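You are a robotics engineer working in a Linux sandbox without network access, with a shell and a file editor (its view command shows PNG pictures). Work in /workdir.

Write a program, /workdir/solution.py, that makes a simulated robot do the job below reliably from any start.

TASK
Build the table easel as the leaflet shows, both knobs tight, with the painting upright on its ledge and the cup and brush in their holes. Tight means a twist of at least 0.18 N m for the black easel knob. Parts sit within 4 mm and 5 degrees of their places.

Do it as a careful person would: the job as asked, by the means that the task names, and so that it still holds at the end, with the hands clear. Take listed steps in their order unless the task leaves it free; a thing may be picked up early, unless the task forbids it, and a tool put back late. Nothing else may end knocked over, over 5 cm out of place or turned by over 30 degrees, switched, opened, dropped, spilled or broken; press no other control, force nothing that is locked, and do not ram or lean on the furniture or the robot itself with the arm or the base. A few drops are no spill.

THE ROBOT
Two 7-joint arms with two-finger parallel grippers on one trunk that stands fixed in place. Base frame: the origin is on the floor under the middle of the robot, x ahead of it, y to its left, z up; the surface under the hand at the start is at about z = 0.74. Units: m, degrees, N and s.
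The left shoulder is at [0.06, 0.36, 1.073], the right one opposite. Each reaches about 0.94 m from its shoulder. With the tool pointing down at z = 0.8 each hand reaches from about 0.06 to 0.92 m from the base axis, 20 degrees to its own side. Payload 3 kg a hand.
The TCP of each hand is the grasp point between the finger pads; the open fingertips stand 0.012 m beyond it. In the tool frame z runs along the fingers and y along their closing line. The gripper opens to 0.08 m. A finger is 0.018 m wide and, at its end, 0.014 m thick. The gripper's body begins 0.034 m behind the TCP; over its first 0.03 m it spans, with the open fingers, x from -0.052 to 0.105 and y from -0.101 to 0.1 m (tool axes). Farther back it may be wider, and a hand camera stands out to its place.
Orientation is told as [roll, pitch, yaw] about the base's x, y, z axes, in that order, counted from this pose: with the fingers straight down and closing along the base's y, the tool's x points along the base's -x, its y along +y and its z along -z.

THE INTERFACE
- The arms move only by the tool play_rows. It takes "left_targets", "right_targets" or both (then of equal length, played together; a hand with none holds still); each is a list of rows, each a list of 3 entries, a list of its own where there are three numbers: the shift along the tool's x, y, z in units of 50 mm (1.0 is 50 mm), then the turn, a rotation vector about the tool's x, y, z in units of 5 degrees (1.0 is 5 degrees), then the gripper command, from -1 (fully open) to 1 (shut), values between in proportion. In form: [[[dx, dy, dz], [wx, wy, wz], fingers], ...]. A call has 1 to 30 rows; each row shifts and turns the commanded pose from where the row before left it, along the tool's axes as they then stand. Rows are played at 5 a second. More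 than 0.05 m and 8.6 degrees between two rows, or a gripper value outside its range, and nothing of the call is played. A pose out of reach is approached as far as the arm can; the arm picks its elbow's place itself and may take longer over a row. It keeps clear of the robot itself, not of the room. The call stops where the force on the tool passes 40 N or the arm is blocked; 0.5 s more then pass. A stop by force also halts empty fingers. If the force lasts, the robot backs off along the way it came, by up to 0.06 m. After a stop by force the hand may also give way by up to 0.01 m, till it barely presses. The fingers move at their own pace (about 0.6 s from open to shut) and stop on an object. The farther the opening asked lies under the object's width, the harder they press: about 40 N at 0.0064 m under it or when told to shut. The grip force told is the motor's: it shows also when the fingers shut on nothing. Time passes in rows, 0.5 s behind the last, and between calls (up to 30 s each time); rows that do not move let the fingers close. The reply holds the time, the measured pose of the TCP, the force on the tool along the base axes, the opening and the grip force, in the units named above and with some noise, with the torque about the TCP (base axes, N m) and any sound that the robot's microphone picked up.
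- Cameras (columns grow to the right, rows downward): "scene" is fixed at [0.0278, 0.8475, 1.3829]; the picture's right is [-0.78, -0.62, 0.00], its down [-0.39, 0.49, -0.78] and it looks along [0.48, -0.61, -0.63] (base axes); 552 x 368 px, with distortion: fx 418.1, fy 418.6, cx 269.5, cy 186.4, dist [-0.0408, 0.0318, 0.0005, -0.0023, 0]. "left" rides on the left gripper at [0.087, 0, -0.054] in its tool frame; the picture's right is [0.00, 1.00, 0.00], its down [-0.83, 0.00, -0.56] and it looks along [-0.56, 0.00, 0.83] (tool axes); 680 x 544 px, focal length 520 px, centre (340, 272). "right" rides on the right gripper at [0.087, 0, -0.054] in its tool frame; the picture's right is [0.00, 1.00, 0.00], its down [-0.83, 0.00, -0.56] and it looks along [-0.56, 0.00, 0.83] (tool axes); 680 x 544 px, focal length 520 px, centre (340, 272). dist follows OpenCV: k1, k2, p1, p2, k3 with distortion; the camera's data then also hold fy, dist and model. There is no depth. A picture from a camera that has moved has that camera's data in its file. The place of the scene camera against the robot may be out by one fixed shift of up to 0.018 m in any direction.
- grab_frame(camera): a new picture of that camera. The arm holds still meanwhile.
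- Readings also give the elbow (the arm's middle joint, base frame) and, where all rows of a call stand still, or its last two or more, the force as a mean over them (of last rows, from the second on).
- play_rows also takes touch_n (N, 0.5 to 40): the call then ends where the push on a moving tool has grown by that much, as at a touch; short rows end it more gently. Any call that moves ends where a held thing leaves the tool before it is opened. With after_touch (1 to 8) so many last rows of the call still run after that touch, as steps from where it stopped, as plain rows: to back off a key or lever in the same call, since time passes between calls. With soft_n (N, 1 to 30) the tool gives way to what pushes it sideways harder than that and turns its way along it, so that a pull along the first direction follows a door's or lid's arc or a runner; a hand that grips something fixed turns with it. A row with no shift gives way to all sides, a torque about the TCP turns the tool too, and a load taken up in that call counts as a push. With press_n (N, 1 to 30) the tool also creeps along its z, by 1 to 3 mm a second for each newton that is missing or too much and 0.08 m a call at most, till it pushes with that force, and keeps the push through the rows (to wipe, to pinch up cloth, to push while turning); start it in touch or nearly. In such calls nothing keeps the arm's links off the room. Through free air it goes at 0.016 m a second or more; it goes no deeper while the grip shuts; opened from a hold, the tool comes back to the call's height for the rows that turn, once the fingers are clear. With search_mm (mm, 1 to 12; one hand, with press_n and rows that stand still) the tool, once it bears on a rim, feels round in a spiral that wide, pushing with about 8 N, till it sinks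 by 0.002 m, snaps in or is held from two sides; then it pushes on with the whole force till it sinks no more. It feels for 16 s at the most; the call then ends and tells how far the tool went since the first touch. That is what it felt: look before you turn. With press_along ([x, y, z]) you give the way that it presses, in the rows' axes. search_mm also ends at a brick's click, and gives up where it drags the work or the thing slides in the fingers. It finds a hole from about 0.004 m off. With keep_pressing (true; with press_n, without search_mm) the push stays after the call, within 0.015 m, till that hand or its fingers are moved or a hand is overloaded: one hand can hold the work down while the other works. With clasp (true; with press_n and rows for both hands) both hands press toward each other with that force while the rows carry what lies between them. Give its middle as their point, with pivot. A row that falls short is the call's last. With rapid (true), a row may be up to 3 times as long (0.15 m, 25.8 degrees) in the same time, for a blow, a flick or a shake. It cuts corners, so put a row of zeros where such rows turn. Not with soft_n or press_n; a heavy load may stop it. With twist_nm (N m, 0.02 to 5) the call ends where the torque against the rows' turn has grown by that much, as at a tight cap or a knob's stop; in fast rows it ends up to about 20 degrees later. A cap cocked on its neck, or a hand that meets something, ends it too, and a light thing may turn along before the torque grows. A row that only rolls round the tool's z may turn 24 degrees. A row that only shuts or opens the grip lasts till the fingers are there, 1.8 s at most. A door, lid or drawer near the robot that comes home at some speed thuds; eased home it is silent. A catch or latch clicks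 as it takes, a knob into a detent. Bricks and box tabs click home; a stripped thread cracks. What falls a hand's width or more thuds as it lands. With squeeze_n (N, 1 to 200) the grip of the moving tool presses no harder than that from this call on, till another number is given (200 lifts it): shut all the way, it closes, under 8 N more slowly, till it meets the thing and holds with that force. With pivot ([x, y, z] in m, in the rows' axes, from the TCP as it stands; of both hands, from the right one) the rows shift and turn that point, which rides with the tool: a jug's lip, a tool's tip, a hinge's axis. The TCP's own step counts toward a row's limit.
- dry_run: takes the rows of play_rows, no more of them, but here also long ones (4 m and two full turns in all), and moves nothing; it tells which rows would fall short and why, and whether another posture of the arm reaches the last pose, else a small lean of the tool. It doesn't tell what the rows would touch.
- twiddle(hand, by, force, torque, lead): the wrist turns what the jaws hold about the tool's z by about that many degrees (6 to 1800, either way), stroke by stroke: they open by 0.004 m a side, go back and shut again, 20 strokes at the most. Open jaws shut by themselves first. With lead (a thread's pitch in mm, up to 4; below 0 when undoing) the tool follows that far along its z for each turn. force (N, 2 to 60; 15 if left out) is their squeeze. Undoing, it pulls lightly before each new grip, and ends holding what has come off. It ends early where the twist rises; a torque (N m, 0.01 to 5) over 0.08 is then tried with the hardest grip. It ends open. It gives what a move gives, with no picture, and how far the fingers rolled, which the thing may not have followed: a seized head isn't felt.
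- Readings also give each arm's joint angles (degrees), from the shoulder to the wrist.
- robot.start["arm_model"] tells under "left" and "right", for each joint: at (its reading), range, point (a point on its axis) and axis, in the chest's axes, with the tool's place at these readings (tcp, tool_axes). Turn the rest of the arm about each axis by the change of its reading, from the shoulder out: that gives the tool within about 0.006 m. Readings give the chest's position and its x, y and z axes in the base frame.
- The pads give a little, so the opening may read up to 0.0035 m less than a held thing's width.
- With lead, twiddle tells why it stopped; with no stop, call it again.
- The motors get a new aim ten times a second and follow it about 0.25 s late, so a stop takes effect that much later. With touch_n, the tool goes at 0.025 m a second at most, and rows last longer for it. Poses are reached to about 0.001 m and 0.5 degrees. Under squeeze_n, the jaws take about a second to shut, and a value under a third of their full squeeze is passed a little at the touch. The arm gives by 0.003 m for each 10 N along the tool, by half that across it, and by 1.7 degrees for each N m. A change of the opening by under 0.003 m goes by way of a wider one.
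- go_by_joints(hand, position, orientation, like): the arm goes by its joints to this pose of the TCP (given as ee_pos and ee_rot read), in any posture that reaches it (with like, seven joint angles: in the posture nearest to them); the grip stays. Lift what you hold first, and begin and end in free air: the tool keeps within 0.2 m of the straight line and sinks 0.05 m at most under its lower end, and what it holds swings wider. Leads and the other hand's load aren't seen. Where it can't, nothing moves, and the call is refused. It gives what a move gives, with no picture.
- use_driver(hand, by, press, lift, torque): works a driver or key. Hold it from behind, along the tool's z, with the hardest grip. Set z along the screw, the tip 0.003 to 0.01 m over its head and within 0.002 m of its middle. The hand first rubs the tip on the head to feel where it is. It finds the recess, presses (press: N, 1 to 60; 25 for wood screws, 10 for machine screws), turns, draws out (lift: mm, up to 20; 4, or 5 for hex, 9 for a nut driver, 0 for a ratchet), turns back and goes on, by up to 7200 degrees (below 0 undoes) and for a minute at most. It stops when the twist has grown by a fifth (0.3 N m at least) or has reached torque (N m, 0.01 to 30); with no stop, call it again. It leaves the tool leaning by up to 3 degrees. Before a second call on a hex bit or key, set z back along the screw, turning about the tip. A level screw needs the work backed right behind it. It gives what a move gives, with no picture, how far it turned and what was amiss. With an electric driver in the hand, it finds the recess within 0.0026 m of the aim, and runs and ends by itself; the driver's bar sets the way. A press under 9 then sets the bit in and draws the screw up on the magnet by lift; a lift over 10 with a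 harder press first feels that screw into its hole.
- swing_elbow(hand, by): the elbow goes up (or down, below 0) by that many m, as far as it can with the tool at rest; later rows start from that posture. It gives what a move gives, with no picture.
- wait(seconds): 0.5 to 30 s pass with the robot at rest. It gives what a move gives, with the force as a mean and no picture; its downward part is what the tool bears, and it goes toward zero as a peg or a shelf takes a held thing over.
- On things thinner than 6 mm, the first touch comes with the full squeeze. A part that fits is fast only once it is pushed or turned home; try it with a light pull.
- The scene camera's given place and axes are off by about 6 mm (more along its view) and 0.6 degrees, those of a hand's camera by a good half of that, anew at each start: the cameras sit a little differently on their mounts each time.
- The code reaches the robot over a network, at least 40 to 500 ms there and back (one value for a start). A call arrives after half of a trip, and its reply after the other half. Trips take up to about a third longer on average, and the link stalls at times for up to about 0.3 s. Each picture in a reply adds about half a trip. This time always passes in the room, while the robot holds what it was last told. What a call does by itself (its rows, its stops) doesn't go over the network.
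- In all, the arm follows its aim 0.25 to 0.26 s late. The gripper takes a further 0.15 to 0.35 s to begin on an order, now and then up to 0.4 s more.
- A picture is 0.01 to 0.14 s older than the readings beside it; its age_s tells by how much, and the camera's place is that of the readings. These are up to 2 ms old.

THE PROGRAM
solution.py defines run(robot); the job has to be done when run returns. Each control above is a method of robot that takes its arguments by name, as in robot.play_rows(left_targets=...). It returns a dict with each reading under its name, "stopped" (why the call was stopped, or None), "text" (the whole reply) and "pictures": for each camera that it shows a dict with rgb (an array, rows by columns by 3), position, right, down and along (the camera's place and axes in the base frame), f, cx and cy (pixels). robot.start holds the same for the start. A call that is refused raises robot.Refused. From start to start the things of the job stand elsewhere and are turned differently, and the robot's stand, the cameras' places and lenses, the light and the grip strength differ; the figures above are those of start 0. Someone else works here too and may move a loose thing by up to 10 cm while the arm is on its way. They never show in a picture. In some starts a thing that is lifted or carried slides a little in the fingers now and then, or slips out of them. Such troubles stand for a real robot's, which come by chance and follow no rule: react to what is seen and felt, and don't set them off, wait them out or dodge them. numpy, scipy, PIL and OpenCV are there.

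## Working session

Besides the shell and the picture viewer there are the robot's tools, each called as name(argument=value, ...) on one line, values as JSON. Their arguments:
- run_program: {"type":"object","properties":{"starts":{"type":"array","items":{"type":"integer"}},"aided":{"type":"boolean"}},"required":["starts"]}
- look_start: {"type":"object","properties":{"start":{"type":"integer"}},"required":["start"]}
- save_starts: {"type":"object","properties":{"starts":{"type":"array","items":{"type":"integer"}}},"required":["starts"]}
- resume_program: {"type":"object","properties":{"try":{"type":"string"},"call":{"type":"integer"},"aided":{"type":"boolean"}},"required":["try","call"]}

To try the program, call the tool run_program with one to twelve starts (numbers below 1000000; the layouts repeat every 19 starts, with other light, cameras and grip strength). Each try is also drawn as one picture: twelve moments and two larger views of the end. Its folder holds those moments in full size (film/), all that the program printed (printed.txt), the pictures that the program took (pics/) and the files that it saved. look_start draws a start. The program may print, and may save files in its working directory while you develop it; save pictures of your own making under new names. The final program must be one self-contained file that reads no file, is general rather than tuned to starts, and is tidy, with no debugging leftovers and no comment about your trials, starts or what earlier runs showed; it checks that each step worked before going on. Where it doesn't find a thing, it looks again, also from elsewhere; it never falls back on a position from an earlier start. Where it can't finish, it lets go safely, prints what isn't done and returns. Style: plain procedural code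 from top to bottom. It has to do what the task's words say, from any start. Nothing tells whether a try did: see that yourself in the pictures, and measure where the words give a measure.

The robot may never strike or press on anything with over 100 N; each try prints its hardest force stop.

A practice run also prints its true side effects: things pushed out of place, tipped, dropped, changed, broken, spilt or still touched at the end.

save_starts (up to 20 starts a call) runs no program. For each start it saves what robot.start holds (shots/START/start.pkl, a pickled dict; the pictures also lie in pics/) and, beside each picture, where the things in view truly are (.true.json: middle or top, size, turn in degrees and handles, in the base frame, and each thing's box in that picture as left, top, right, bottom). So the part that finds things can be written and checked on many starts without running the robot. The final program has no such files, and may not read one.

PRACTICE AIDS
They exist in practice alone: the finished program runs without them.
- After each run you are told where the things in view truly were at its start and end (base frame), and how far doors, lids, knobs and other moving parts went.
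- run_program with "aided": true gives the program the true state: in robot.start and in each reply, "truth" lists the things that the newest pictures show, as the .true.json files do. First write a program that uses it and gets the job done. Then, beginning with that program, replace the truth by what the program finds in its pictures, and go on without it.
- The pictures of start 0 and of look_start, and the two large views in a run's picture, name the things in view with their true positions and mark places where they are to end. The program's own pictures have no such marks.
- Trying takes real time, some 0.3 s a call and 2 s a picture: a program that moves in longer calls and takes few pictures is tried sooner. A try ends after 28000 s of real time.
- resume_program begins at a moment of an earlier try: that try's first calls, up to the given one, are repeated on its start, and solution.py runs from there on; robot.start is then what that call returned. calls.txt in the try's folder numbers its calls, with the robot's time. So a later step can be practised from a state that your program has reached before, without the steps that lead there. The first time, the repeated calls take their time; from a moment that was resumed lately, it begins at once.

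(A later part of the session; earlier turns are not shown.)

```bash
cd /workdir; ls; ls src; wc -l src/*; cat src/80_work.py
```

```text
__pycache__
dev
pics
runs
shots
solution.py
src
src_c10
src_c11
src_c12
src_c6
src_c7
src_c8
src_c9
start0
10_geometry.py
15_hand.py
20_kit.py
30_fit.py
32_colour.py
35_room.py
40_motion.py
50_find.py
55_fallen.py
60_plan.py
70_see.py
80_work.py
90_run.py
   164 src/10_geometry.py
    87 src/15_hand.py
    76 src/20_kit.py
   213 src/30_fit.py
    66 src/32_colour.py
   112 src/35_room.py
   255 src/40_motion.py
   153 src/50_find.py
   141 src/55_fallen.py
   494 src/60_plan.py
   249 src/70_see.py
   474 src/80_work.py
   190 src/90_run.py
  2674 total


# ---------------------------------------------------------------- handling the parts

def note_grip(hand, name, pose, grip):
    """Notes that a hand has shut on a part at a pose; the pads set it straight between them."""
    held = inverse(tool(hand)) @ pose
    held = held if gap(held, inverse(grip["tool"]))[1] < 8 else inverse(grip["tool"])
    held = frame(rotation=align((held @ grip["tool"])[:3, 1], Y)) @ held
    state["held"][hand], state["bite"][hand] = (name, shifted(held, -Y * (held @ grip["tool"])[1, 3])), opening(hand)


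def holds(hand, grip):
    return -3.5 * MM < opening(hand) - grip["width"] < 2.5 * MM


def pick(hand, name, grip, station):
    """Grips a part and lifts it; where the fingertips have to go near to the ground, they feel for it first."""
    _, planned, width, _ = station
    depths = np.arange(0, 10, 0.25) * MM
    room = finger_room(np.array([shifted(planned, -depth * Z) for depth in depths]), width, bodies_of(parts_now([name])))
    spare = depths[np.r_[room[:-1] < 0, True].argmax()]
    sink = np.clip(spare - MM, 0, grip["sink"])
    at = planned = shifted(planned, -sink * Z)
    spare -= sink
    set_grip(hand, width)
    travel(hand, shifted(at, 0.04 * Z))
    settle(hand, shifted(at, 0.04 * Z), MM)
    views, others = [look(hand)], parts_now([name])
    pose, quality = refined(kind_of(name), state["poses"][name], views, spread_of(1.5, 1.5), others, True)
    print("    last look %.2f" % quality, (apply(pose, SHAPES[kind_of(name)]["middle"]) - apply(state["poses"][name], SHAPES[kind_of(name)]["middle"])) / MM)  #DBG
    expect(name, quality > 0.4 or shown(parts_named([name]), views, others) < 50)
    if nudge(hand, -0.034 * Z, 0.004, touch_n=5):
        nudge(hand, 0.05 * Z, 0.008)
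        expect(name, False)
    if feel(hand, (at[2, 3] - tool(hand)[2, 3] - (spare < 6 * MM) * (spare + 3 * MM)) * Z, 3):
        at = shifted(at, np.clip(tool(hand)[2, 3] + max(spare * (spare < 6 * MM), MM) - at[2, 3], -3 * MM, 3 * MM) * Z)
    for rise in (0, 1.3 * MM, 2.6 * MM):
        settle(hand, shifted(at, rise * Z), 0.8 * MM)
        set_grip(hand, 0)
        print("    pick", name, "width %.1f" % (opening(hand) / MM), p6(inverse(at) @ tool(hand)), "dz %.1f" % ((at - planned)[2, 3] / MM), spare / MM, sink / MM)  #DBG
        if opening(hand) < grip["width"] + 2.5 * MM:
            break
        set_grip(hand, width)
    if not holds(hand, grip):
        set_grip(hand, width)
        nudge(hand, 0.05 * Z, 0.008)
        expect(name, False)
    note_grip(hand, name, shifted(state["poses"].pop(name), (at - planned)[:3, 3]), grip)
    state["tried"].pop(name, None)
    nudge(hand, 0.04 * Z, 0.008)


def release(hand, name, width, out):
    """Lets the part, which is known by this name from now on, settle between the fingers; then opens them and draws back."""
    state["poses"][name] = tool(hand) @ state["held"].pop(hand)[1]
    set_grip(hand, min(width, opening(hand) + 4.5 * MM))
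    set_grip(hand, width)
    nudge(hand, out, 0.01)


def put_down(hand, spot, station):
    name, grip = state["held"][hand]
    at = shifted(nearest_spin(name, spot, station[1] @ grip) @ inverse(grip), station[3] * Z)
    travel(hand, shifted(at, 0.02 * Z))
    settle(hand, shifted(at, 0.02 * Z), MM)
    nudge(hand, -0.014 * Z, 0.004, touch_n=3) or feel(hand, -(0.006 if station[3] else 0.012) * Z, 2, 0.6 * MM)
    print("    put_down", name, p6(inverse(at) @ tool(hand)))  #DBG
    release(hand, name, station[2], 0.05 * Z)
    state["poses"][name] = set_level(name, state["poses"][name])
    state["poses"][name][2, 3] = spot[2, 3]


def set_aside(hand):
    """Lays the part in a hand down in a free spot."""
    name, grip = state["held"][hand][0], grip_now(hand)
    for attitude in attitudes_of(kind_of(name)):
        options = [(stations(kind_of(name), spot, [grip], bodies_of(parts_now([name])), Z, [0.024])[hand][0], spot) for spot in resting_spots(name, attitude, True)]
        station, spot = min(options, key=lambda option: option[0][0], default=((np.inf,), None))
        if np.isfinite(station[0]):
            return put_down(hand, spot, station)
    nudge(hand, (state["table"] - tool(hand)[2, 3]) * Z, 0.004, touch_n=3)
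    release(hand, name, min(0.08, opening(hand) + 0.02), 0.05 * Z)
    state["missing"].add(name)


def hand_over(hand, goal):
    """Passes a slat that is held by its edges to the other hand, which takes it by its faces."""
    name, taker = state["held"][hand][0], other(hand)
    park(taker)
    set_grip(taker, 0.03)
    for giving, grip, side in meetings(hand, goal):
        if reach(hand, giving) and go(taker, drawn_back(load_pose(hand) @ side @ grip["tool"], 0.17), 8):
            break
    else:
        park(taker)
        set_aside(hand)
        raise RuntimeError("the hands cannot meet")
    fit_load(hand, [look(taker), look(hand)])
    at = load_pose(hand) @ side @ grip["tool"]
    try:
        if not move(taker, drawn_back(at, 0.03), 0.005, touch_n=4):
            settle(taker, drawn_back(at, 0.03), MM)
            if not move(taker, at, 0.003, touch_n=3):
                set_grip(taker, 0)
        status("handed %s" % p6(grip["tool"]), taker)  #DBG
        if not holds(taker, grip):
            raise RuntimeError("the other hand missed the slat")
        note_grip(taker, name, load_pose(hand) @ side, grip)
        del state["held"][hand]
    finally:
        for empty in set(HANDS) - set(state["held"]):
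            set_grip(empty, 0.055 if empty == hand else 0.03)
            move(empty, drawn_back(state["aim"][empty], 0.17), 0.015)
    park(hand)


def draw_out(name):
    """Draws a part that no grip reaches into the open, if there is a way."""
    _, hand, at, shift = best_drag(name)
    if hand:
        print("  drag", hand, p6(at), shift / MM, tz(kind_of(name)))  #DBG
        park(other(hand))
        set_grip(hand, 0)
        travel(hand, shifted(at, 0.03 * Z))
        settle(hand, shifted(at, 0.03 * Z), MM)
        nudge(hand, -0.024 * Z, 0.004, touch_n=4) or feel(hand, -0.012 * Z, 3)
        state["missing"].add(name)
        state["poses"][name] = shifted(state["poses"][name], shift)
        press(hand, [shifted(state["aim"][hand], shift * max(0, row - 4) / 25) for row in range(30)], -Z, 4, soft_n=10)
        status("dragged %s" % (p6(tool(hand)) - p6(at))[:3], hand)  #DBG
        nudge(hand, 0.04 * Z, 0.008)


def push_base(hand, start, shift):
    """Slides the base with two open fingers, and looks where it has got to."""
    way = unit(shift)
    park(other(hand))
    set_grip(hand, 0.08)
    travel(hand, shifted(start, 0.04 * Z - 0.008 * way))
    settle(hand, shifted(start, 0.04 * Z - 0.008 * way), MM)
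    landed = nudge(hand, -0.04 * Z, 0.004, touch_n=5)
    if not landed:
        nudge(hand, shift + 0.008 * way, 0.004, touch_n=28)
        status("pushed", hand)  #DBG
        shift = way * max(0, way @ (tool(hand) - start)[:3, 3])
        state["poses"].update({name: shifted(state["poses"][name], shift) for name in easel_names()})
        nudge(hand, -0.006 * way, 0.003)
    nudge(hand, 0.05 * Z, 0.01)
    expect("base", not landed)
    look_over_easel()


def nearest_spin(name, pose, now):
    """Of the poses that are the same for a symmetric part, the one nearest to another."""
    count = SPINS.get(kind_of(name), 1)
    angle = yaw_of(pose[:3, :3].T @ now[:3, 0])
    return pose @ frame(rotation=turn(Z, angle if count > 2 else 180 * round(angle / 180) * (count - 1)))


def guide_moves(goal):
    """For each upright that guides a part, the move from its place on the base to where it stands."""
    return [state["poses"][guide] @ inverse(PLACES[guide]["pose"]) for guide in PLACES[goal]["on"]] or [state["poses"]["base"]]


def gate_of(goal):
    """The pose at which a part enters its place, as its guides stand, and the way in."""
    place, moves = PLACES[goal], guide_moves(goal)
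    gate = shifted(place["pose"], -place["way"] * place["entry"])
    if len(moves) == 1:
        return moves[0] @ gate, moves[0][:3, :3] @ place["way"]
    ends = [apply(move @ gate, end) for move, end in zip(moves, ENDS)]
    return frame(np.mean(ends, axis=0), turn(Z, yaw_of(ends[1] - ends[0]))), -Z


def mouths_of(goal):
    """The poses from which a part enters. One that spans both uprights goes in aslant, one end after the other;
    the first end then draws its upright along."""
    (gate, way), moves = gate_of(goal), guide_moves(goal)
    if len(moves) == 1:
        return [gate]
    aslant, nominal = gate @ frame(rotation=turn(Y, -2.4)), shifted(PLACES[goal]["pose"], PLACES[goal]["entry"] * Z)
    shifts = [apply(move @ nominal, end) - apply(aslant, end) for move, end in zip(moves, ENDS)]
    return [shifted(aslant, shift - (kind_of(goal) == "slat") * gate[:3, 0] * (gate[:3, 0] @ shift)) for shift in shifts]


def hold_at(hand, goal, pose, within=0.45 * MM):
    """Brings the part in a hand to a pose close by, minding most the end that goes in first."""
    grip = state["held"][hand][1]
    settle(hand, nearest_spin(goal, pose, load_pose(hand)) @ inverse(grip), within, apply(grip, lead_points(goal)))


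def bring(hand, goal, station):
    """Carries the part to just before its place, with a look from above the easel, and measures how it sits in the hand.
    Returns the station, which is another if the part has slid in the fingers."""
    grip, (gate, way) = state["held"][hand][1], gate_of(goal)
    hover = shifted(nearest_spin(goal, gate, station[1] @ grip), state["poses"]["base"][:3, :3] @ PLACES[goal]["hover"])
    top = max(apply(pose, SHAPES[kind]["corners"])[:, 2].max() for kind, pose in parts_named(easel_names()))
    rise = top + 0.025 - apply(hover, SHAPES[kind_of(goal)]["corners"])[:, 2].min()
    if go(hand, shifted(hover, max(rise, 0.01) * Z) @ inverse(grip)):
        watchful_look(hand)
    travel(hand, hover @ inverse(grip))
    (measure_knob if kind_of(goal) == "knob" else measure_load)(hand, goal)
    park(other(hand))
    distance, angle = gap(inverse(grip), inverse(state["held"][hand][1]))
    if distance > (3.5 if kind_of(goal) == "knob" else 5) * MM or angle > 5:
        station = end_stations(goal, [grip_now(hand)])[hand][0]
        if kind_of(goal) == "knob" or not np.isfinite(station[0]):
            set_aside(hand)
            raise RuntimeError(f"the {kind_of(goal)} has slid in the fingers")
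        travel(hand, nearest_spin(goal, hover, load_pose(hand)) @ inverse(state["held"][hand][1]))
    state["placing"] = goal
    return station


KNOB_TWIST, PITCH, STROKE, KNOB_STROKES = 0.35, 1.2 * MM, 270, 7
HEXAGON = circle(1, 6)[[0, 3, 1, 4, 2, 5]]
HOPS = np.vstack([(0, 0), 1.2 * HEXAGON[:, ::-1], 2.2 * HEXAGON, 4.2 * HEXAGON[:2], 3.3 * HEXAGON[:, ::-1]]) * MM
# The ways (degrees, in the base's axes) in which a part may lean to find its hole, and how far (mm) it starts from the hole's edge.
LEANS = {"upright": (list(itertools.product((7, -7), repeat=2)), 5), "brace": ([(8, 6), (-8, 6)], 3.5),
         "brush": (circle(10, 8), 3), "cup": (circle(6, 8), 4)}


def depth_of(hand, goal):
    gate, way = gate_of(goal)
    return (load_pose(hand)[:3, 3] - gate[:3, 3]) @ way


def draw_together(hand, goal, mouth):
    """The ledge's weight spreads the uprights: the rail, on one stud, pushes them along until they resist.
    Returns the pose at which its other hole is then over the other stud."""
    along = state["poses"]["base"][:3, 0]
    hold_at(hand, goal, shifted(mouth, 2 * MM * Z), 0.8 * MM)
    feel(hand, 0.013 * along, 2)
    status("drawn", hand)  #DBG
    return shifted(mouth, along * ((load_pose(hand) - mouth)[:3, 3] @ along - 2.5 * MM))


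def push_home(hand, goal):
    """Pushes a part on with a yielding hand, harder each time; tells whether it has reached its place."""
    for force in (5, 5, 8, 11):
        before = depth_of(hand, goal)
        press(hand, [state["aim"][hand]] * 10, gate_of(goal)[1], force, soft_n=2)
        status("pushed %d" % force, hand)  #DBG
        left = PLACES[goal]["entry"] - depth_of(hand, goal)
        if left < MM or depth_of(hand, goal) < before + MM and not 3.5 * MM < left < PLACES[goal]["entry"] - (8 if kind_of(goal) == "peg" else 4) * MM:
            break
    return left < 3.5 * MM


def lean_in(hand, goal):
    """Leans the part, slides its lowest corner into the corner of the hole and stands it up; tells whether it went home."""
    (leans, inset), base, grip = LEANS[kind_of(goal)], state["poses"]["base"][:3, :3], state["held"][hand][1]
    gate, lead, options = nearest_spin(goal, gate_of(goal)[0], load_pose(hand)), lead_points(goal), []
    for lean in [base @ (*lean, 0) for lean in leans]:
        corner = lead[(apply(gate, lead) @ lean).argmax()]
        about, slide = frame(apply(gate, corner)), unit(lean) * inset * MM
        start = shifted(about @ frame(rotation=turn(np.cross(Z, lean), 1)) @ inverse(about) @ gate, 2 * MM * Z - slide) @ inverse(grip)
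        room = room_along(hand, [shifted(start, by) for by in (0 * Z, 2 * slide - 0.008 * Z)], loaded=False).min()
        options.append((room - 0.002 * tilt_cost(start), start, corner, slide))
    options.sort(key=lambda option: -option[0])
    print("    leans", *["%.1f" % (option[0] / MM) for option in options])  #DBG
    for wider, (_, start, corner, slide) in zip((1, 1.35, 1.7), [option for k, option in enumerate(options) if k == 0 or option[0] > 0] * 3):
        start, slide = shifted(start, slide - wider * slide), wider * slide
        move(hand, shifted(start, 0.005 * Z + slide / 2), 0.01, 3)
        settle(hand, start, 0.8 * MM, apply(grip, corner[None]))
        feel(hand, -0.008 * Z, 1.5)
        status("touch", hand)  #DBG
        press(hand, line(hand, state["aim"][hand], shifted(state["aim"][hand], 2 * slide), 0.8 * MM), -Z, 2)
        upright = shifted(gate, apply(load_pose(hand), corner) - apply(gate, corner)) @ inverse(grip)
        press(hand, line(hand, state["aim"][hand], upright, 2 * MM, 1.5), -Z, 2, soft_n=2)
        status("stood", hand)  #DBG
        if push_home(hand, goal):
            return True
        nudge(hand, Z * (depth_of(hand, goal) + 0.008), 3 * MM)
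    return False


def hop_in(hand, goal):
    """Feels the part into its place, with small hops where it lands on the rim; tells whether it went in."""
    way, inside = gate_of(goal)[1], (7.5 if kind_of(goal) == "peg" else 3) * MM
    across = state["poses"]["base"][:3, :3] @ align(-Z, PLACES[goal]["way"])[:, :2]
    for end, mouth in enumerate(mouths_of(goal)):
        if end and kind_of(goal) == "rail":
            mouth = draw_together(hand, goal, mouth)
        for hop in HOPS:
            hold_at(hand, goal, shifted(mouth, across @ hop - way * 2 * MM))
            feel(hand, way * (inside + 4.5 * MM), 1.5)
            if kind_of(goal) == "peg" and 4.5 * MM < depth_of(hand, goal) < inside:
                feel(hand, way * 5 * MM, 3)
            status("hop %s" % (hop / MM), hand)  #DBG
            if (load_pose(hand) - mouth)[:3, 3] @ way > inside:
                break
            nudge(hand, -way * 2.5 * MM, 2 * MM)
        else:
            return False
    return True


def slide_home(hand, goal, short):
    """Slides the entered part on, to its place or to short of it, from where it drops; tells whether it got there."""
    gate, way = gate_of(goal)
    left = lambda: PLACES[goal]["entry"] - depth_of(hand, goal)
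    if kind_of(goal) == "rail":
        gate = shifted(state["poses"]["base"] @ PLACES[goal]["pose"], -way * PLACES[goal]["entry"])
    for _ in range(3):
        if len(PLACES[goal]["on"]) == 2:
            hold_at(hand, goal, shifted(gate, way * depth_of(hand, goal)), 0.8 * MM)
        if left() > short + 6 * MM:
            nudge(hand, way * (left() - short - 4 * MM), 2.5 * MM, touch_n=4)
            status("slide", hand)  #DBG
        elif not feel(hand, way * (left() - short + 3 * MM * (short == 0)), 4) or left() < short + 2.5 * MM:
            break
    status("home", hand)  #DBG
    return left() < short + (12 if PLACES[goal]["drop"] else 2.5) * MM and kind_of(goal) != "peg" or short == 0 and push_home(hand, goal)


def press_peg(goal):
    """Pushes a peg home with shut fingertips, since the ledge works it outward when the easel rocks; tells whether it felt home."""
    seat, way = seat_of(goal, state["poses"][goal]), gate_of(goal)[1]
    found = peg_stations(seat, parts_now([goal]))
    options = sorted(((cost, at, hand) for hand in HANDS for cost, at, _, _ in found[hand] if np.isfinite(cost)), key=lambda option: option[0])
    for cost, at, hand in options[:5]:
        print("    press_peg", goal, hand, "%.1f" % cost)  #DBG
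        park(other(hand))
        set_grip(hand, 0)
        if reach(hand, shifted(at, -0.022 * way)):
            break
    else:
        return False
    settle(hand, shifted(at, -0.022 * way), MM)
    left = lambda: (at - tool(hand))[:3, 3] @ way
    for force in (3, 5):
        felt = feel(hand, way * (left() + 6 * MM), force)
        status("peg left %.1f" % (left() / MM), hand)  #DBG
        if left() < 1.5 * MM:
            break
    home = felt and -5 * MM < left() < 3 * MM
    nudge(hand, -way * (0.015 - left()), 0.005)
    true_state(goal)  #DBG
    if home:
        state["poses"][goal] = seat
    return home


def weight_on(hand):
    return -call("wait", seconds=1.0)[hand + "_mean force"][2]


def catch_thread(hand, goal):
    """Sets the knob on its stud and turns it a little; tells whether a light pull shows that the thread has caught."""
    gate, free = gate_of(goal)[0], weight_on(hand)
    for hop in HOPS[:13]:
        hold_at(hand, goal, shifted(gate, 1.3 * tool(hand)[:3, :2] @ hop[::-1] + 3 * MM * Z), 0.6 * MM)
        feel(hand, -7 * MM * Z, 2)
        status("stud %s" % (hop / MM), hand)  #DBG
        press(hand, [spun(hand, -angle) for angle in range(0, 105, 8)], -Z, 3, soft_n=1.5)
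        status("turned", hand)  #DBG
        nudge(hand, 3.5 * MM * Z, MM)
        if weight_on(hand) > free + 0.7:
            feel(hand, -5 * MM * Z, 3)
            return True
        nudge(hand, 2 * MM * Z, MM)
        move(hand, spun(hand, 104))
    nudge(hand, 0.008 * Z)
    return False


def rolled(hand, degrees):
    """Poses that roll the tool about its own axis."""
    count = int(abs(degrees) / 23) + 1
    return [state["aim"][hand] @ frame(rotation=turn(Z, degrees * (k + 1) / count)) for k in range(count)]


def run_down(hand):
    """Runs the caught knob down most of its thread, in long strokes with a light grip."""
    sense = np.sign(arm_chain(hand, joints(hand)[None])[1][0, 6] @ tool(hand)[:3, 2])
    for _ in range(KNOB_STROKES):
        back = rolled(hand, sense * (EASY_POSTURE[6] - joints(hand)[6]) - STROKE / 2)
        if set_grip(hand, 0.036, back + [shifted(back[-1], -PITCH * STROKE / 360 * Z)]) or set_grip(hand, 0.0245, rolled(hand, STROKE)):
            raise RuntimeError("the hand was stopped while it turned the knob")
        status("stroke %s %s" % (joints(hand)[6], tz("knob")), hand)  #DBG
    set_grip(hand, 0.036, rolled(hand, -STROKE / 2))


def tighten(hand, goal):
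    """Turns the knob on until a new grip no longer moves it before the twist has risen."""
    for _ in range(8):
        reply = call("twiddle", hand=hand, by=1800, lead=PITCH / MM, torque=KNOB_TWIST, force=40)
        state["aim"][hand] = tool(hand)
        status("twiddle %s %s" % (reply["fingers rolled"], reply["stopped"]), hand)  #DBG
        if "torque asked for" in (reply["stopped"] or "") and abs(reply["fingers rolled"]) < 20:
            state["tight"].add(goal)
            break
    set_grip(hand, 0.045)
    nudge(hand, 0.03 * Z, 0.01)
    state["poses"][goal] = guide_moves(goal)[0] @ PLACES[goal]["pose"]
    if goal not in state["tight"]:
        raise RuntimeError("the knob does not get tight")


def fit_knob(hand, goal, station):
    bring(hand, goal, station)
    if not catch_thread(hand, goal):
        raise RuntimeError("the knob does not catch on its stud")
    centre = load_pose(hand)[:3, 3]
    release(hand, goal, 0.042, 0 * Z)
    settle(hand, posed(centre + 0.016 * Z, spin_and_lean(tool(hand))[0]), MM)
    checkpoint("caught")  #DBG
    run_down(hand)
    tighten(hand, goal)


def tighten_again(hand, goal):
    """Goes back to a knob that is on its stud, and turns it tight."""
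    above = [posed(state["poses"][goal][:3, 3] + 0.046 * Z, spin) for spin in range(0, 360, 30)]
    above = above[arm_room(hand, np.array(above), bodies_of(parts_now()), spine_parked(other(hand)), 0.1).argmax()]
    park(other(hand))
    set_grip(hand, 0.042)
    travel(hand, above)
    settle(hand, above, MM)
    nudge(hand, -0.03 * Z, 0.004, touch_n=3)
    tighten(hand, goal)


def fit_part(hand, goal, station):
    station, way = bring(hand, goal, station), gate_of(goal)[1]
    if not (lean_in(hand, goal) if kind_of(goal) in LEANS else hop_in(hand, goal) and slide_home(hand, goal, station[3])):
        nudge(hand, -way * max(0, depth_of(hand, goal) + 0.01), 3 * MM)
        raise RuntimeError(f"the {kind_of(goal)} does not go in")
    release(hand, goal, station[2], -way * (depth_of(hand, goal) + 0.012))
    state["poses"][goal] = state["poses"][goal] @ PLACES[goal]["tips"]


def seat_of(goal, near):
    """Where a part belongs as the easel stands, turned like a pose near it."""
    moves, place = guide_moves(goal), PLACES[goal]
    return nearest_spin(goal, (moves[0] if len(moves) == 1 else state["poses"]["base"]) @ place["pose"] @ place["tips"], near)


def misfit(goal, pose):
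    """How far (m) and by what angle (degrees) a pose is off a part's seat."""
    seat, middle = seat_of(goal, pose), SHAPES[kind_of(goal)]["middle"]
    return np.linalg.norm(apply(pose, middle) - apply(seat, middle)), gap(pose, seat)[1]


def check_seat(hand, goal):
    """Looks whether a part sits in its place, in doubt with both hands' cameras; if not, it counts as loose again."""
    kind, way, seat = kind_of(goal), gate_of(goal)[1], seat_of(goal, state["poses"][goal])
    short = (seat - state["poses"][goal])[:3, 3] @ way
    starts = [seat, shifted(state["poses"][goal], way * short)] + [shifted(state["poses"][goal], way * part) for part in np.arange(0, short - 0.003, 0.006)]
    state["poses"][goal], views, quality = starts[1], [], 0.0
    spread = spread_of([1.5, 1.5, 0.5], 0.5) if kind == "knob" else spread_of(1.5, 1.5)
    for eye in (hand, other(hand)):
        park(other(eye))
        fresh = easel_views(eye, goal, goal, seat, 0.8 * MM)
        anchor(fresh, apply(seat, lead_points(goal)).mean(0), goal)
        views += fresh
        if views:
            fits = [(fit([(kind, start)], views, start, spread, parts_now([goal]), play=True), start) for start in starts]
            (move, quality), start = max(fits, key=lambda found: found[0][1] + 0.1 * (misfit(goal, found[0][0] @ found[1])[0] < 5 * MM))
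            state["poses"][goal] = move @ start
            distance, angle = misfit(goal, move @ start)
            note_fit(views)  #DBG
            true_state(goal)  #DBG
            print("    seat %.1f mm %.1f deg" % (distance / MM, angle), *["%.2f" % found[0][1] for found in fits], p6(inverse(seat) @ move @ start))  #DBG
            if quality > 0.5 and distance < 5 * MM and angle < 6:
                break
    else:
        if views and not (kind == "peg" and press_peg(goal)):
            state["poses"][goal + " astray"] = state["poses"].pop(goal)
            expect(goal + " astray", quality > 0.7)
            raise RuntimeError(f"the {kind} does not sit in its place")
    state["poses"][goal][2, 3] = seat[2, 3]
```

```bash
cd /workdir; cat src/70_see.py src/90_run.py
```

```text
# ---------------------------------------------------------------- measuring close up

SURVEY = {"left": [(0.42, 0.20), (0.70, 0.22), (0.68, 0.55), (0.42, 0.58)], "right": [(0.42, -0.05), (0.70, -0.05), (0.70, -0.36), (0.42, -0.38)]}
FIXTURES = ["base", "small_tray", "long_tray", "leaflet"]
FOUND = {kind: 0.3 if kind == "leaflet" else 0.4 for kind in RESTS}


def easel_names():
    return [name for name in state["poses"] if name == "base" or name in PLACES]


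def parts_named(names):
    return [(kind_of(name), state["poses"][name]) for name in names]


def shown(parts, views, others):
    """How many edge points of some parts the views show."""
    return sum(len(visible_edges(view, parts, others)[0]) for view in views)


def information(view, parts, others, pivot):
    """How sharply a view would tell the six small moves of some parts about a pivot."""
    points, tangents = visible_edges(view, parts, others)
    _, _, gain, weight = edge_courses(view, points, tangents)
    rates = twist_rates(points, gain, pivot)
    return rates.T @ (rates * weight[:, None]) * min(1.0, 100 / max(weight.sum(), 1)) ** 0.5 / 4


def viewpoints(hand, target, ranges, tilts):
    """Clear tool poses from which a hand's camera looks at a point, as (cost, pose), one for each place of the camera."""
    places = list(itertools.product(ranges, range(0, 360, 24), tilts))
    poses = np.array([eye_pose(hand, target, *place, roll) for place in places for roll in (0, 50, -50, 110, -110, 180)])
    fixed, skin = bodies_of(parts_now()), np.vstack([PALM_SKIN[::4], finger_points(opening(hand))[::5]])
    room = np.min([distances(fixed, carried(poses, skin), 0.04).min(1) - 0.01, arm_room(hand, poses, fixed, spine_now(other(hand)), 0.03),
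                   distances(arm_bodies(other(hand)), carried(poses, skin), 0.08, False).min(1) - 0.05], axis=0)
    cost = np.where(room > 0.012, tilt_cost(poses) + 30 * (0.03 - room), np.inf).reshape(len(places), -1)
    return [(row.min(), poses[6 * k + row.argmin()]) for k, row in enumerate(cost) if np.isfinite(row.min())]


def watchful_look(hand):
    """Takes a picture, and makes sure that the easel, if it is in view, has not been moved."""
    view, easel, rest = look(hand), parts_named(easel_names()), parts_now(easel_names())
    if shown(easel, [view], rest) > 150:
        quality = fit(easel, [view], state["poses"]["base"], spread_of(3, 0.7), rest)[1]
        print("    watch %.2f" % quality, view["id"]) if quality < 0.5 else 0  #DBG
        expect("base", quality > 0.42)
    return view


def survey_point(hand, spots, told_by, known, rates, enough, most):
    """Takes pictures from the most telling of the spots, until the doubt about what rates measure is small enough."""
    mate = arm_bodies(other(hand))
    spots = [(cost, spot, told_by(blank_view(hand, spot, opening(hand), mate))) for cost, spot in spots]
    doubt = lambda told: np.sqrt(np.einsum("ij,jk,ik->i", rates, np.linalg.inv(told), rates).max())
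    views, fewest = [], max(0, len(spots) - 12)
    while len(spots) > fewest and len(views) < most and (not views or doubt(known) > enough):
        effort = [1 + 0.12 * cost + 0.4 * gap(spot, tool(hand))[0] + gap(spot, tool(hand))[1] / 800 for cost, spot, _ in spots]
        volume = [np.linalg.det(known + told) ** -0.1 * doubt(known + told) ** 0.5 for _, _, told in spots]
        _, spot, told = spots.pop(np.argmin(np.multiply(effort, volume)))
        if go(hand, spot):
            views.append(watchful_look(hand))
            known = known + told
            print("    view", views[-1]["id"], len(spots), "doubt %.2f" % (doubt(known) / MM))  #DBG
    return views


def corner_rates(corners, pivot, way):
    """How points move across a way with the six small moves about a pivot; along the way counts for less."""
    return np.vstack([twist_rates(corners, np.tile(axis * (1 - 0.6 * abs(axis @ way)), (len(corners), 1)), pivot) for axis in align(Z, -way).T])


def look_at(hand, name):
    """Takes close pictures of a lying part and refines its pose."""
    kind, pose = kind_of(name), state["poses"][name]
    pivot, others, spread = pivot_of(kind, pose), parts_now([name]), spread_of([3, 3, 2], 3)
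    size = np.ptp(SHAPES[kind]["corners"], axis=0).max()
    spots = viewpoints(hand, pivot[:3, 3], (0.2 + 0.4 * size, 0.38), (20, 40))
    views = survey_point(hand, spots, lambda view: information(view, [(kind, pose)], others, pivot), np.diag(spread ** -2),
                         corner_rates(apply(pose, SHAPES[kind]["corners"]), pivot, -Z), 0.0, 2)
    if not views:
        return
    state["poses"][name], quality = refined(kind, pose, views, spread, others, True)
    print("    look_at", name, "%.2f" % quality, p6(inverse(pivot) @ state["poses"][name] @ inverse(pose) @ pivot))  #DBG
    note_fit(views)  #DBG
    expect(name, quality > 0.55)


def expect(name, seen):
    if not seen:
        state["missing"].add(name)
        raise RuntimeError(f"the {kind_of(name)} is not where it was")


def overview():
    """Pictures of the whole table from above."""
    views = []
    for hand, side in zip(HANDS, (1, -1)):
        park(other(hand))
        for x, y in SURVEY[hand]:
            if go(hand, eye_pose(hand, np.array([x, y, state["table"]]), 0.58, yaw_of((x - 0.06, y - side * 0.36)) - side * 160, 0)):
                views.append(look(hand))
    return views


def views_round(point):
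    """Pictures of a spot on the table from three sides."""
    hand = "left" if point[1] > 0.1 else "right"
    hand = other(hand) if hand in state["held"] else hand
    park(other(hand))
    spots, views = viewpoints(hand, np.array([*point[:2], state["table"]]), (0.45,), (22,)), []
    while spots and len(views) < 3:
        eyes = [(spot @ state["bracket"][hand])[:3, 3] for _, spot in spots]
        apart = [min([0.25] + [np.linalg.norm(eye - view["given"][:3, 3]) for view in views]) for eye in eyes]
        _, spot = spots.pop(np.argmax(np.array(apart) - [0.03 * cost for cost, _ in spots]))
        if go(hand, spot):
            views.append(look(hand))
    return views


def find(name):
    """Looks for a thing that has fallen or been moved: round its last place, then all over the table."""
    kind, last, found = kind_of(name), state["poses"][name], [(None, 0.0)]
    for wide in (False, True):
        views = overview() if wide else views_round(apply(last, SHAPES[kind]["middle"]))
        found += [(search if name in FIXTURES else search_fallen)(name, views)] if views else []
        pose, value = max(found, key=lambda result: result[1])
        print("    find", name, "%.2f" % found[-1][1], None if found[-1][0] is None else p6(found[-1][0]), tz(kind), [view["id"] for view in views])  #DBG
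        if value > FOUND[kind] + (0.1 if wide else 0.4) * (name not in FIXTURES):
            for part in easel_names() if name == "base" else [name]:
                state["poses"][part] = pose @ inverse(last) @ state["poses"][part]
            state["missing"].remove(name)
            state["tried"].setdefault(name, []).append(apply(pose, SHAPES[kind]["middle"]))
            note_fit(views)  #DBG
            return
    if name in FIXTURES and name != "leaflet":
        raise RuntimeError(f"the {kind} is not to be found")


def lead_points(goal):
    """The corners of a part that go in first, in its own frame."""
    corners = SHAPES[kind_of(goal)]["corners"]
    ahead = corners @ PLACES[goal]["pose"][:3, :3].T @ PLACES[goal]["way"]
    return corners[ahead > ahead.max() - 3 * MM]


def easel_views(hand, name, goal, pose, enough):
    """The pictures that best show a part against the easel."""
    part, easel, rest = [(kind_of(name), pose)], parts_named(set(easel_names()) - {name}), parts_now(easel_names() + [name])
    lead, way = apply(pose, lead_points(goal)), state["poses"]["base"][:3, :3] @ PLACES[goal]["way"]
    pivot = frame(lead.mean(0))

    def told_by(view):
        of_part = information(view, part, easel + rest, pivot)
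        of_easel = information(view, easel, part + rest, pivot) + np.diag(spread_of(1.5, 0.4) ** -2)
        return of_part - of_part @ np.linalg.solve(of_part + of_easel, of_part)

    spots = viewpoints(hand, pivot[:3, 3], (0.24, 0.32, 0.43), (30, 48, 62, 74))
    return survey_point(hand, spots, told_by, np.diag(spread_of(3, 2) ** -2), corner_rates(lead, pivot, way), enough, 3)


def anchor(views, point, name=None):
    """Follows the easel if it has been shifted, then sets each view's camera right by it, round a point of interest."""
    names = [known for known in easel_names() if known != name]
    rest, middle = parts_now(names), frame(apply(state["poses"]["base"], SHAPES["base"]["middle"]))
    views = [view for view in views if shown(parts_named(names), [view], rest) > 60]
    if not views:
        return
    move, quality = fit(parts_named(names), views, middle, spread_of([3, 3, 0.01], [0.01, 0.01, 1.5]), rest, play=True)
    print("    easel %.2f" % quality) if quality < 0.55 else 0  #DBG
    expect("base", quality > 0.4)
    state["poses"].update({known: move @ state["poses"][known] for known in names})
    for view in views:
        slip, share = fit(parts_named(names), [view], frame(point), spread_of(1.5, 0.4), rest)
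        view["given"] = inverse(slip) @ view["given"]
        print("    anchor", view["id"], "%.2f %.2f" % (quality, share), p6(inverse(middle) @ move @ middle)[[0, 1, 5]], p6(inverse(frame(point)) @ slip @ frame(point)))  #DBG


def look_over_easel():
    middle = apply(state["poses"]["base"], SHAPES["base"]["middle"])
    anchor(views_round(middle), middle)


def refit(name, views, spread):
    """Refines the pose of a part of the easel; tells how well it matched."""
    pose = state["poses"][name]
    move, quality = fit([(kind_of(name), pose)], views, pose, spread, parts_now([name]), play=True)
    state["poses"][name] = move @ pose
    print("    refit", name, "%.2f" % quality, p6(inverse(state["poses"]["base"] @ PLACES[name]["pose"]) @ move @ pose))  #DBG
    return quality


def fit_load(hand, views):
    """Refines how the part sits in a hand; only if it does not match near there may it have slid or tipped far."""
    name, pose = state["held"][hand][0], load_pose(hand)
    kind, others, best = kind_of(name), parts_now([name]), -1.0
    firm = {"painting": 0.2, "upright": 1, "ledge": 1, "rail": 1, "brush": 1}.get(kind, 0.4)
    observed = shown([(kind, pose)], [view for view in views if view["hand"] != hand], others) > 40
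    slides = [(0, 0, 1.5 if observed else 0.5)] + list(itertools.product((0, 7, -7, 14, -14, 22, -22), (0, 8 * MM), [4]))
    for tip, sink, doubt in slides:
        slide = shifted(tool(hand) @ frame(rotation=turn(Y, tip)), -sink * Z) @ inverse(tool(hand))
        spread = spread_of([doubt, min(doubt, 1.3), doubt], [min(doubt, firm), doubt, min(doubt, firm)])
        move, quality = fit([(kind, slide @ pose)], views, tool(hand), spread, others, play=True)
        if quality > best + 0.1:
            best, state["held"][hand] = quality, (name, inverse(tool(hand)) @ move @ slide @ pose)
        print("    slide", tip, sink, "%.2f" % quality) if best <= 0.75 or doubt > 2 else 0  #DBG
        if best > 0.75 or shown([(kind, pose)], views, others) < 60:
            break
    print("    load", name, "%.2f" % best, p6(inverse(tool(hand)) @ load_pose(hand) @ inverse(pose) @ tool(hand)), *[shown([(kind, pose)], [view], others) for view in views])  #DBG


def measure_load(hand, goal):
    """Measures with both hands' cameras how the part sits in a hand and how its guides stand."""
    name, pose = state["held"][hand][0], load_pose(hand)
    true_load(hand, goal)  #DBG
    views = easel_views(other(hand), name, goal, pose, 0.3 * MM) + [look(hand)]
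    anchor(views, apply(pose, lead_points(goal)).mean(0), name)
    for guide in PLACES[goal]["on"]:
        refit(guide, views, spread_of([0.4, 0.4, 0.01], [0.6, 0.6, 1.5]))
    fit_load(hand, views)
    true_load(hand, goal)  #DBG
    note_fit(views)  #DBG


def measure_knob(hand, goal):
    """Finds the stud from two sides, and the knob above it, with the camera of the hand that holds the knob.
    The knob is midway between the fingers, which sets the camera right."""
    name, guide, side = state["held"][hand][0], PLACES[goal]["on"][0], 1 if hand == "left" else -1
    views = [look(hand)]
    travel(hand, min(spun(hand, 80), spun(hand, -80), key=lambda pose: abs(side * (wrist_roll(hand, pose)[1] - EASY_POSTURE[6]) - 50)))
    views.append(look(hand))
    fits = [fit([("knob", load_pose(hand))], views[1:], tool(hand), spread, parts_now([name]))
            for spread in (spread_of([1.5, 1, 1], 0.3), spread_of([5, 1, 4], [0.3, 8, 0.3]))]
    held = inverse(tool(hand)) @ fits[int(fits[1][1] > fits[0][1] + 0.1)][0] @ load_pose(hand)
    print("    load", name, "%.2f %.2f" % (fits[0][1], fits[1][1]), p6(held @ inverse(state["held"][hand][1])))  #DBG
    aside = Y * apply(held, SHAPES["knob"]["middle"])[1]
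    state["held"][hand] = name, shifted(held, -aside)
    for view in views:
        view["given"] = shifted(view["given"], -view["tool"][:3, :3] @ aside)
    pose = state["poses"][guide]
    move, quality = fit([("stud", pose)], views, pose, spread_of([0.01, 0.01, 1], [0.7, 0.7, 0.01]), parts_now([guide]))
    if quality < 0.3:
        anchor(views, load_pose(hand)[:3, 3], name)
        raise RuntimeError("the stud is not where it was")
    state["poses"][guide] = move @ pose
    print("    stud", "%.2f" % quality, p6(inverse(state["poses"]["base"] @ PLACES[guide]["pose"]) @ move @ pose))  #DBG
    true_load(hand, goal)  #DBG
    note_fit(views)  #DBG


# ---------------------------------------------------------------- the job

KIT = FIXTURES + ["ledge", "rail", "upright 1", "upright 2", "slat 1", "slat 2", "slat 3", "painting",
                  "brace 1", "brace 2", "peg 1", "peg 2", "brush", "cup", "knob 1", "knob 2"]


def calibrate(views):
    """Fits the cameras' mounts, and the base, to pictures of the base."""
    for _ in range(2):
        base = state["poses"]["base"]
        base = state["poses"]["base"] = frame((*base[:2, 3], state["table"]), turn(Z, yaw_of(base[:3, 0])))
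        move, _ = fit([("base", base)], views, pivot_of("base", base), spread_of([3, 3, 0.01], [0.01, 0.01, 1]),
                         parts_now(["base"]), calibrate=True, search=False)
        state["poses"]["base"] = move @ base
    print("    mounts", *[p6(state["mount"][hand]) for hand in HANDS], p6(state["poses"]["base"]))  #DBG


def survey():
    for hand in HANDS:
        nudge(hand, Z * (1.2 - tool(hand)[2, 3]), 0.045)
    views = overview()
    state["top"] = table_top(views)
    for name in KIT:
        boxed = kind_of(name) in ("slat", "painting", "brace", "peg", "brush")
        pose, value = search(name, views, apply(state["poses"]["small_tray"], SHAPES["small_tray"]["corners"]) if boxed else None)
        state["poses"][name] = frame((0.55, 0.1, 0)) if pose is None else pose
        print("   ", name, "%.2f" % value, p6(state["poses"][name])) if value < 0.5 else 0  #DBG
        if value < FOUND[kind_of(name)]:
            state["missing"].add(name)
            if name in FIXTURES:
                find(name)
        if name == "base":
            calibrate(views)
    for view in views:
        del view["shares"]
    for hand in HANDS[::-1]:
        park(other(hand))
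        spots = viewpoints(hand, apply(state["poses"]["base"], SHAPES["base"]["middle"]), (0.3,), (15, 45))
        seen = [view["tool"] for view in views if view["hand"] == hand]
        while spots and len(seen) < 8:
            _, spot = spots.pop(np.argmax([min(gap(spot, pose)[1] for pose in seen) - 25 * cost for cost, spot in spots]))
            if go(hand, spot):
                seen.append(spot)
                views.append(look(hand))
    calibrate(views)
    for name in KIT[1:]:
        kind = kind_of(name)
        state["poses"][name], _ = refined(kind, state["poses"][name], views, spread_of(2, [*RESTS[kind][0]["loose"], 1.5]), parts_now([name]))
    print(*["%s %s" % (name, p6(pose)) for name, pose in state["poses"].items()], sep="\n", file=open("survey.txt", "w"))  #DBG


def take(names, planner):
    """Looks closely at the part that a planner chooses and picks it up; returns the hand, its next station and the spot to set it down."""
    _, name, hand, *_ = planner(names)
    park(other(hand))
    look_at(hand, name)
    cost, name, hand, grip, start, end, spot = planner([name])
    if not np.isfinite(cost):
        draw_out(name)
        raise RuntimeError(f"no grip suits the {kind_of(name)}")
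    print("  plan %.1f" % cost, name, hand, p6(grip["tool"]), "relay" if spot is not None else "", "drop %.0f" % (end[3] / MM))  #DBG
    park(other(hand))
    pick(hand, name, grip, start)
    return hand, end, spot


def clear_away(name):
    if np.isfinite(plan_aside([name])[0]):
        hand, station, spot = take([name], plan_aside)
        put_down(hand, spot, station)


def make_room():
    """Slides the base where things stand too close to work behind it, and lays aside the parts that the easel would shut in."""
    for _ in range(3):
        push = best_push()
        if push is None:
            break
        print("  push", push[0], push[2] / MM, push[3])  #DBG
        for name in push[3]:
            clear_away(name)
        push_base(*push[:3])
    for name in ["ledge", "rail"] + small_things():
        if name not in state["missing"] and crowded(name):
            clear_away(name)


def fetch(goal):
    """Takes up a part for a place, in a grip that suits the place; returns the hand and its station there."""
    kind = kind_of(goal)
    for _ in range(5):
        for hand, (name, _) in list(state["held"].items()):
            if kind_of(name) == kind == "slat" and opening(hand) > 0.02:
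                hand_over(hand, goal)
                hand = other(hand)
            station = end_stations(goal, [grip_now(hand)])[hand][0]
            if kind_of(name) == kind and np.isfinite(station[0]):
                return hand, station
            set_aside(hand)
        names = [name for name in state["poses"] if kind_of(name) == kind and name not in PLACES and name not in state["missing"]]
        if not names:
            raise RuntimeError(f"no {kind} is to be found")
        hand, station, spot = take(names, lambda some: plan(some, goal))
        if spot is not None:
            put_down(hand, spot, station)
            checkpoint("relay " + goal)  #DBG
        elif np.isfinite(station[0]):
            return hand, station
    raise RuntimeError(f"no grip takes the {kind} to its place")


def back_off():
    """After a mishap: opens the empty hands a little and takes both out of the way."""
    for hand in set(HANDS) - set(state["held"]):
        set_grip(hand, min(0.08, opening(hand) + 0.01))
    for hand in sorted(HANDS, key=lambda hand: hand in state["held"]) * 2:
        if gap(parked(hand), state["aim"][hand])[0] > 0.01 and not go(hand, parked(hand)):
            nudge(hand, 0.04 * Z, 0.004, touch_n=8)
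    for hand in HANDS:
        park(hand)


def try_step(goal, afresh):
    """Puts one part in its place, or checks it if it is there already. Afresh means with a new grip and a new look at the easel."""
    kind = kind_of(goal)
    for hand in list(state["held"]) if afresh or goal == "base" else ():
        set_aside(hand)
    for name in sorted(state["missing"]):
        if kind_of(name) in ("base", kind) or goal == "base":
            find(name)
    if afresh:
        look_over_easel()
    if goal == "base" or afresh and kind in ("upright", "brace", "peg") and "ledge placed" not in state["poses"]:
        make_room()
    if goal not in state["poses"]:
        state["worker"], station = fetch(goal)
        (fit_knob if kind == "knob" else fit_part)(state["worker"], goal, station)
    elif goal == "base" or kind == "peg" and press_peg(goal):
        return
    check_seat(state["worker"], goal)
    if kind == "knob" and goal not in state["tight"]:
        tighten_again(state["worker"], goal)


def take_step(goal):
    """Does one step, and starts over after a mishap; tells whether it is done."""
    troubles = []
    for attempt in range(9):
        state["margin"] = max(1, 4 - attempt) * MM
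        try:
            state["placing"] = None
            try_step(goal, len(troubles) > 1 and troubles[-1] == troubles[-2] and "slipped" not in troubles[-1])
            checkpoint("done " + goal)  #DBG
            state["placing"] = None
            return True
        except (RuntimeError, state["robot"].Refused) as trouble:
            print(f"{goal}: {trouble}")
            checkpoint("trouble")  #DBG
            state["placing"] = None
            troubles.append(str(trouble))
            if troubles[-4:] == [str(trouble)] * 4 or troubles[-2:] == [str(trouble)] * 2 and "to be found" in str(trouble): return False  #DBG
            if "not go in" not in str(trouble) and "not catch" not in str(trouble):
                back_off()
    return False


def run(robot):
    start_up(robot)
    steps = ["base"]
    for goal in PLACES:
        steps += [goal] + ["peg left", "peg right"] * (kind_of(goal) in ("knob", "cup"))
    steps.append("painting placed")
    try:
        survey()
        checkpoint("survey")  #DBG
        steps[1:3] = sorted(steps[1:3], key=lambda goal: -(state["poses"]["base"] @ PLACES[goal]["pose"])[:2, 3] @ (1, 0.5))
        skipped = []  #DBG
        while steps and (take_step(steps[0]) or kind_of(steps[0]) in ("brace", "slat", "knob", "painting", "brush", "cup") and not dev_skip(steps[0], skipped)):  #DBG
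            steps.pop(0)  #DBG
        steps = steps + skipped  #DBG
        while steps and take_step(steps[0]):  #FINAL
            steps.pop(0)
        for hand in list(state["held"]):
            set_aside(hand)
        back_off()
    except (RuntimeError, robot.Refused) as trouble:
        print("Stopped:", trouble)
    print("Not done: " + ", ".join(dict.fromkeys(steps)) if steps else "The easel is built.")
```

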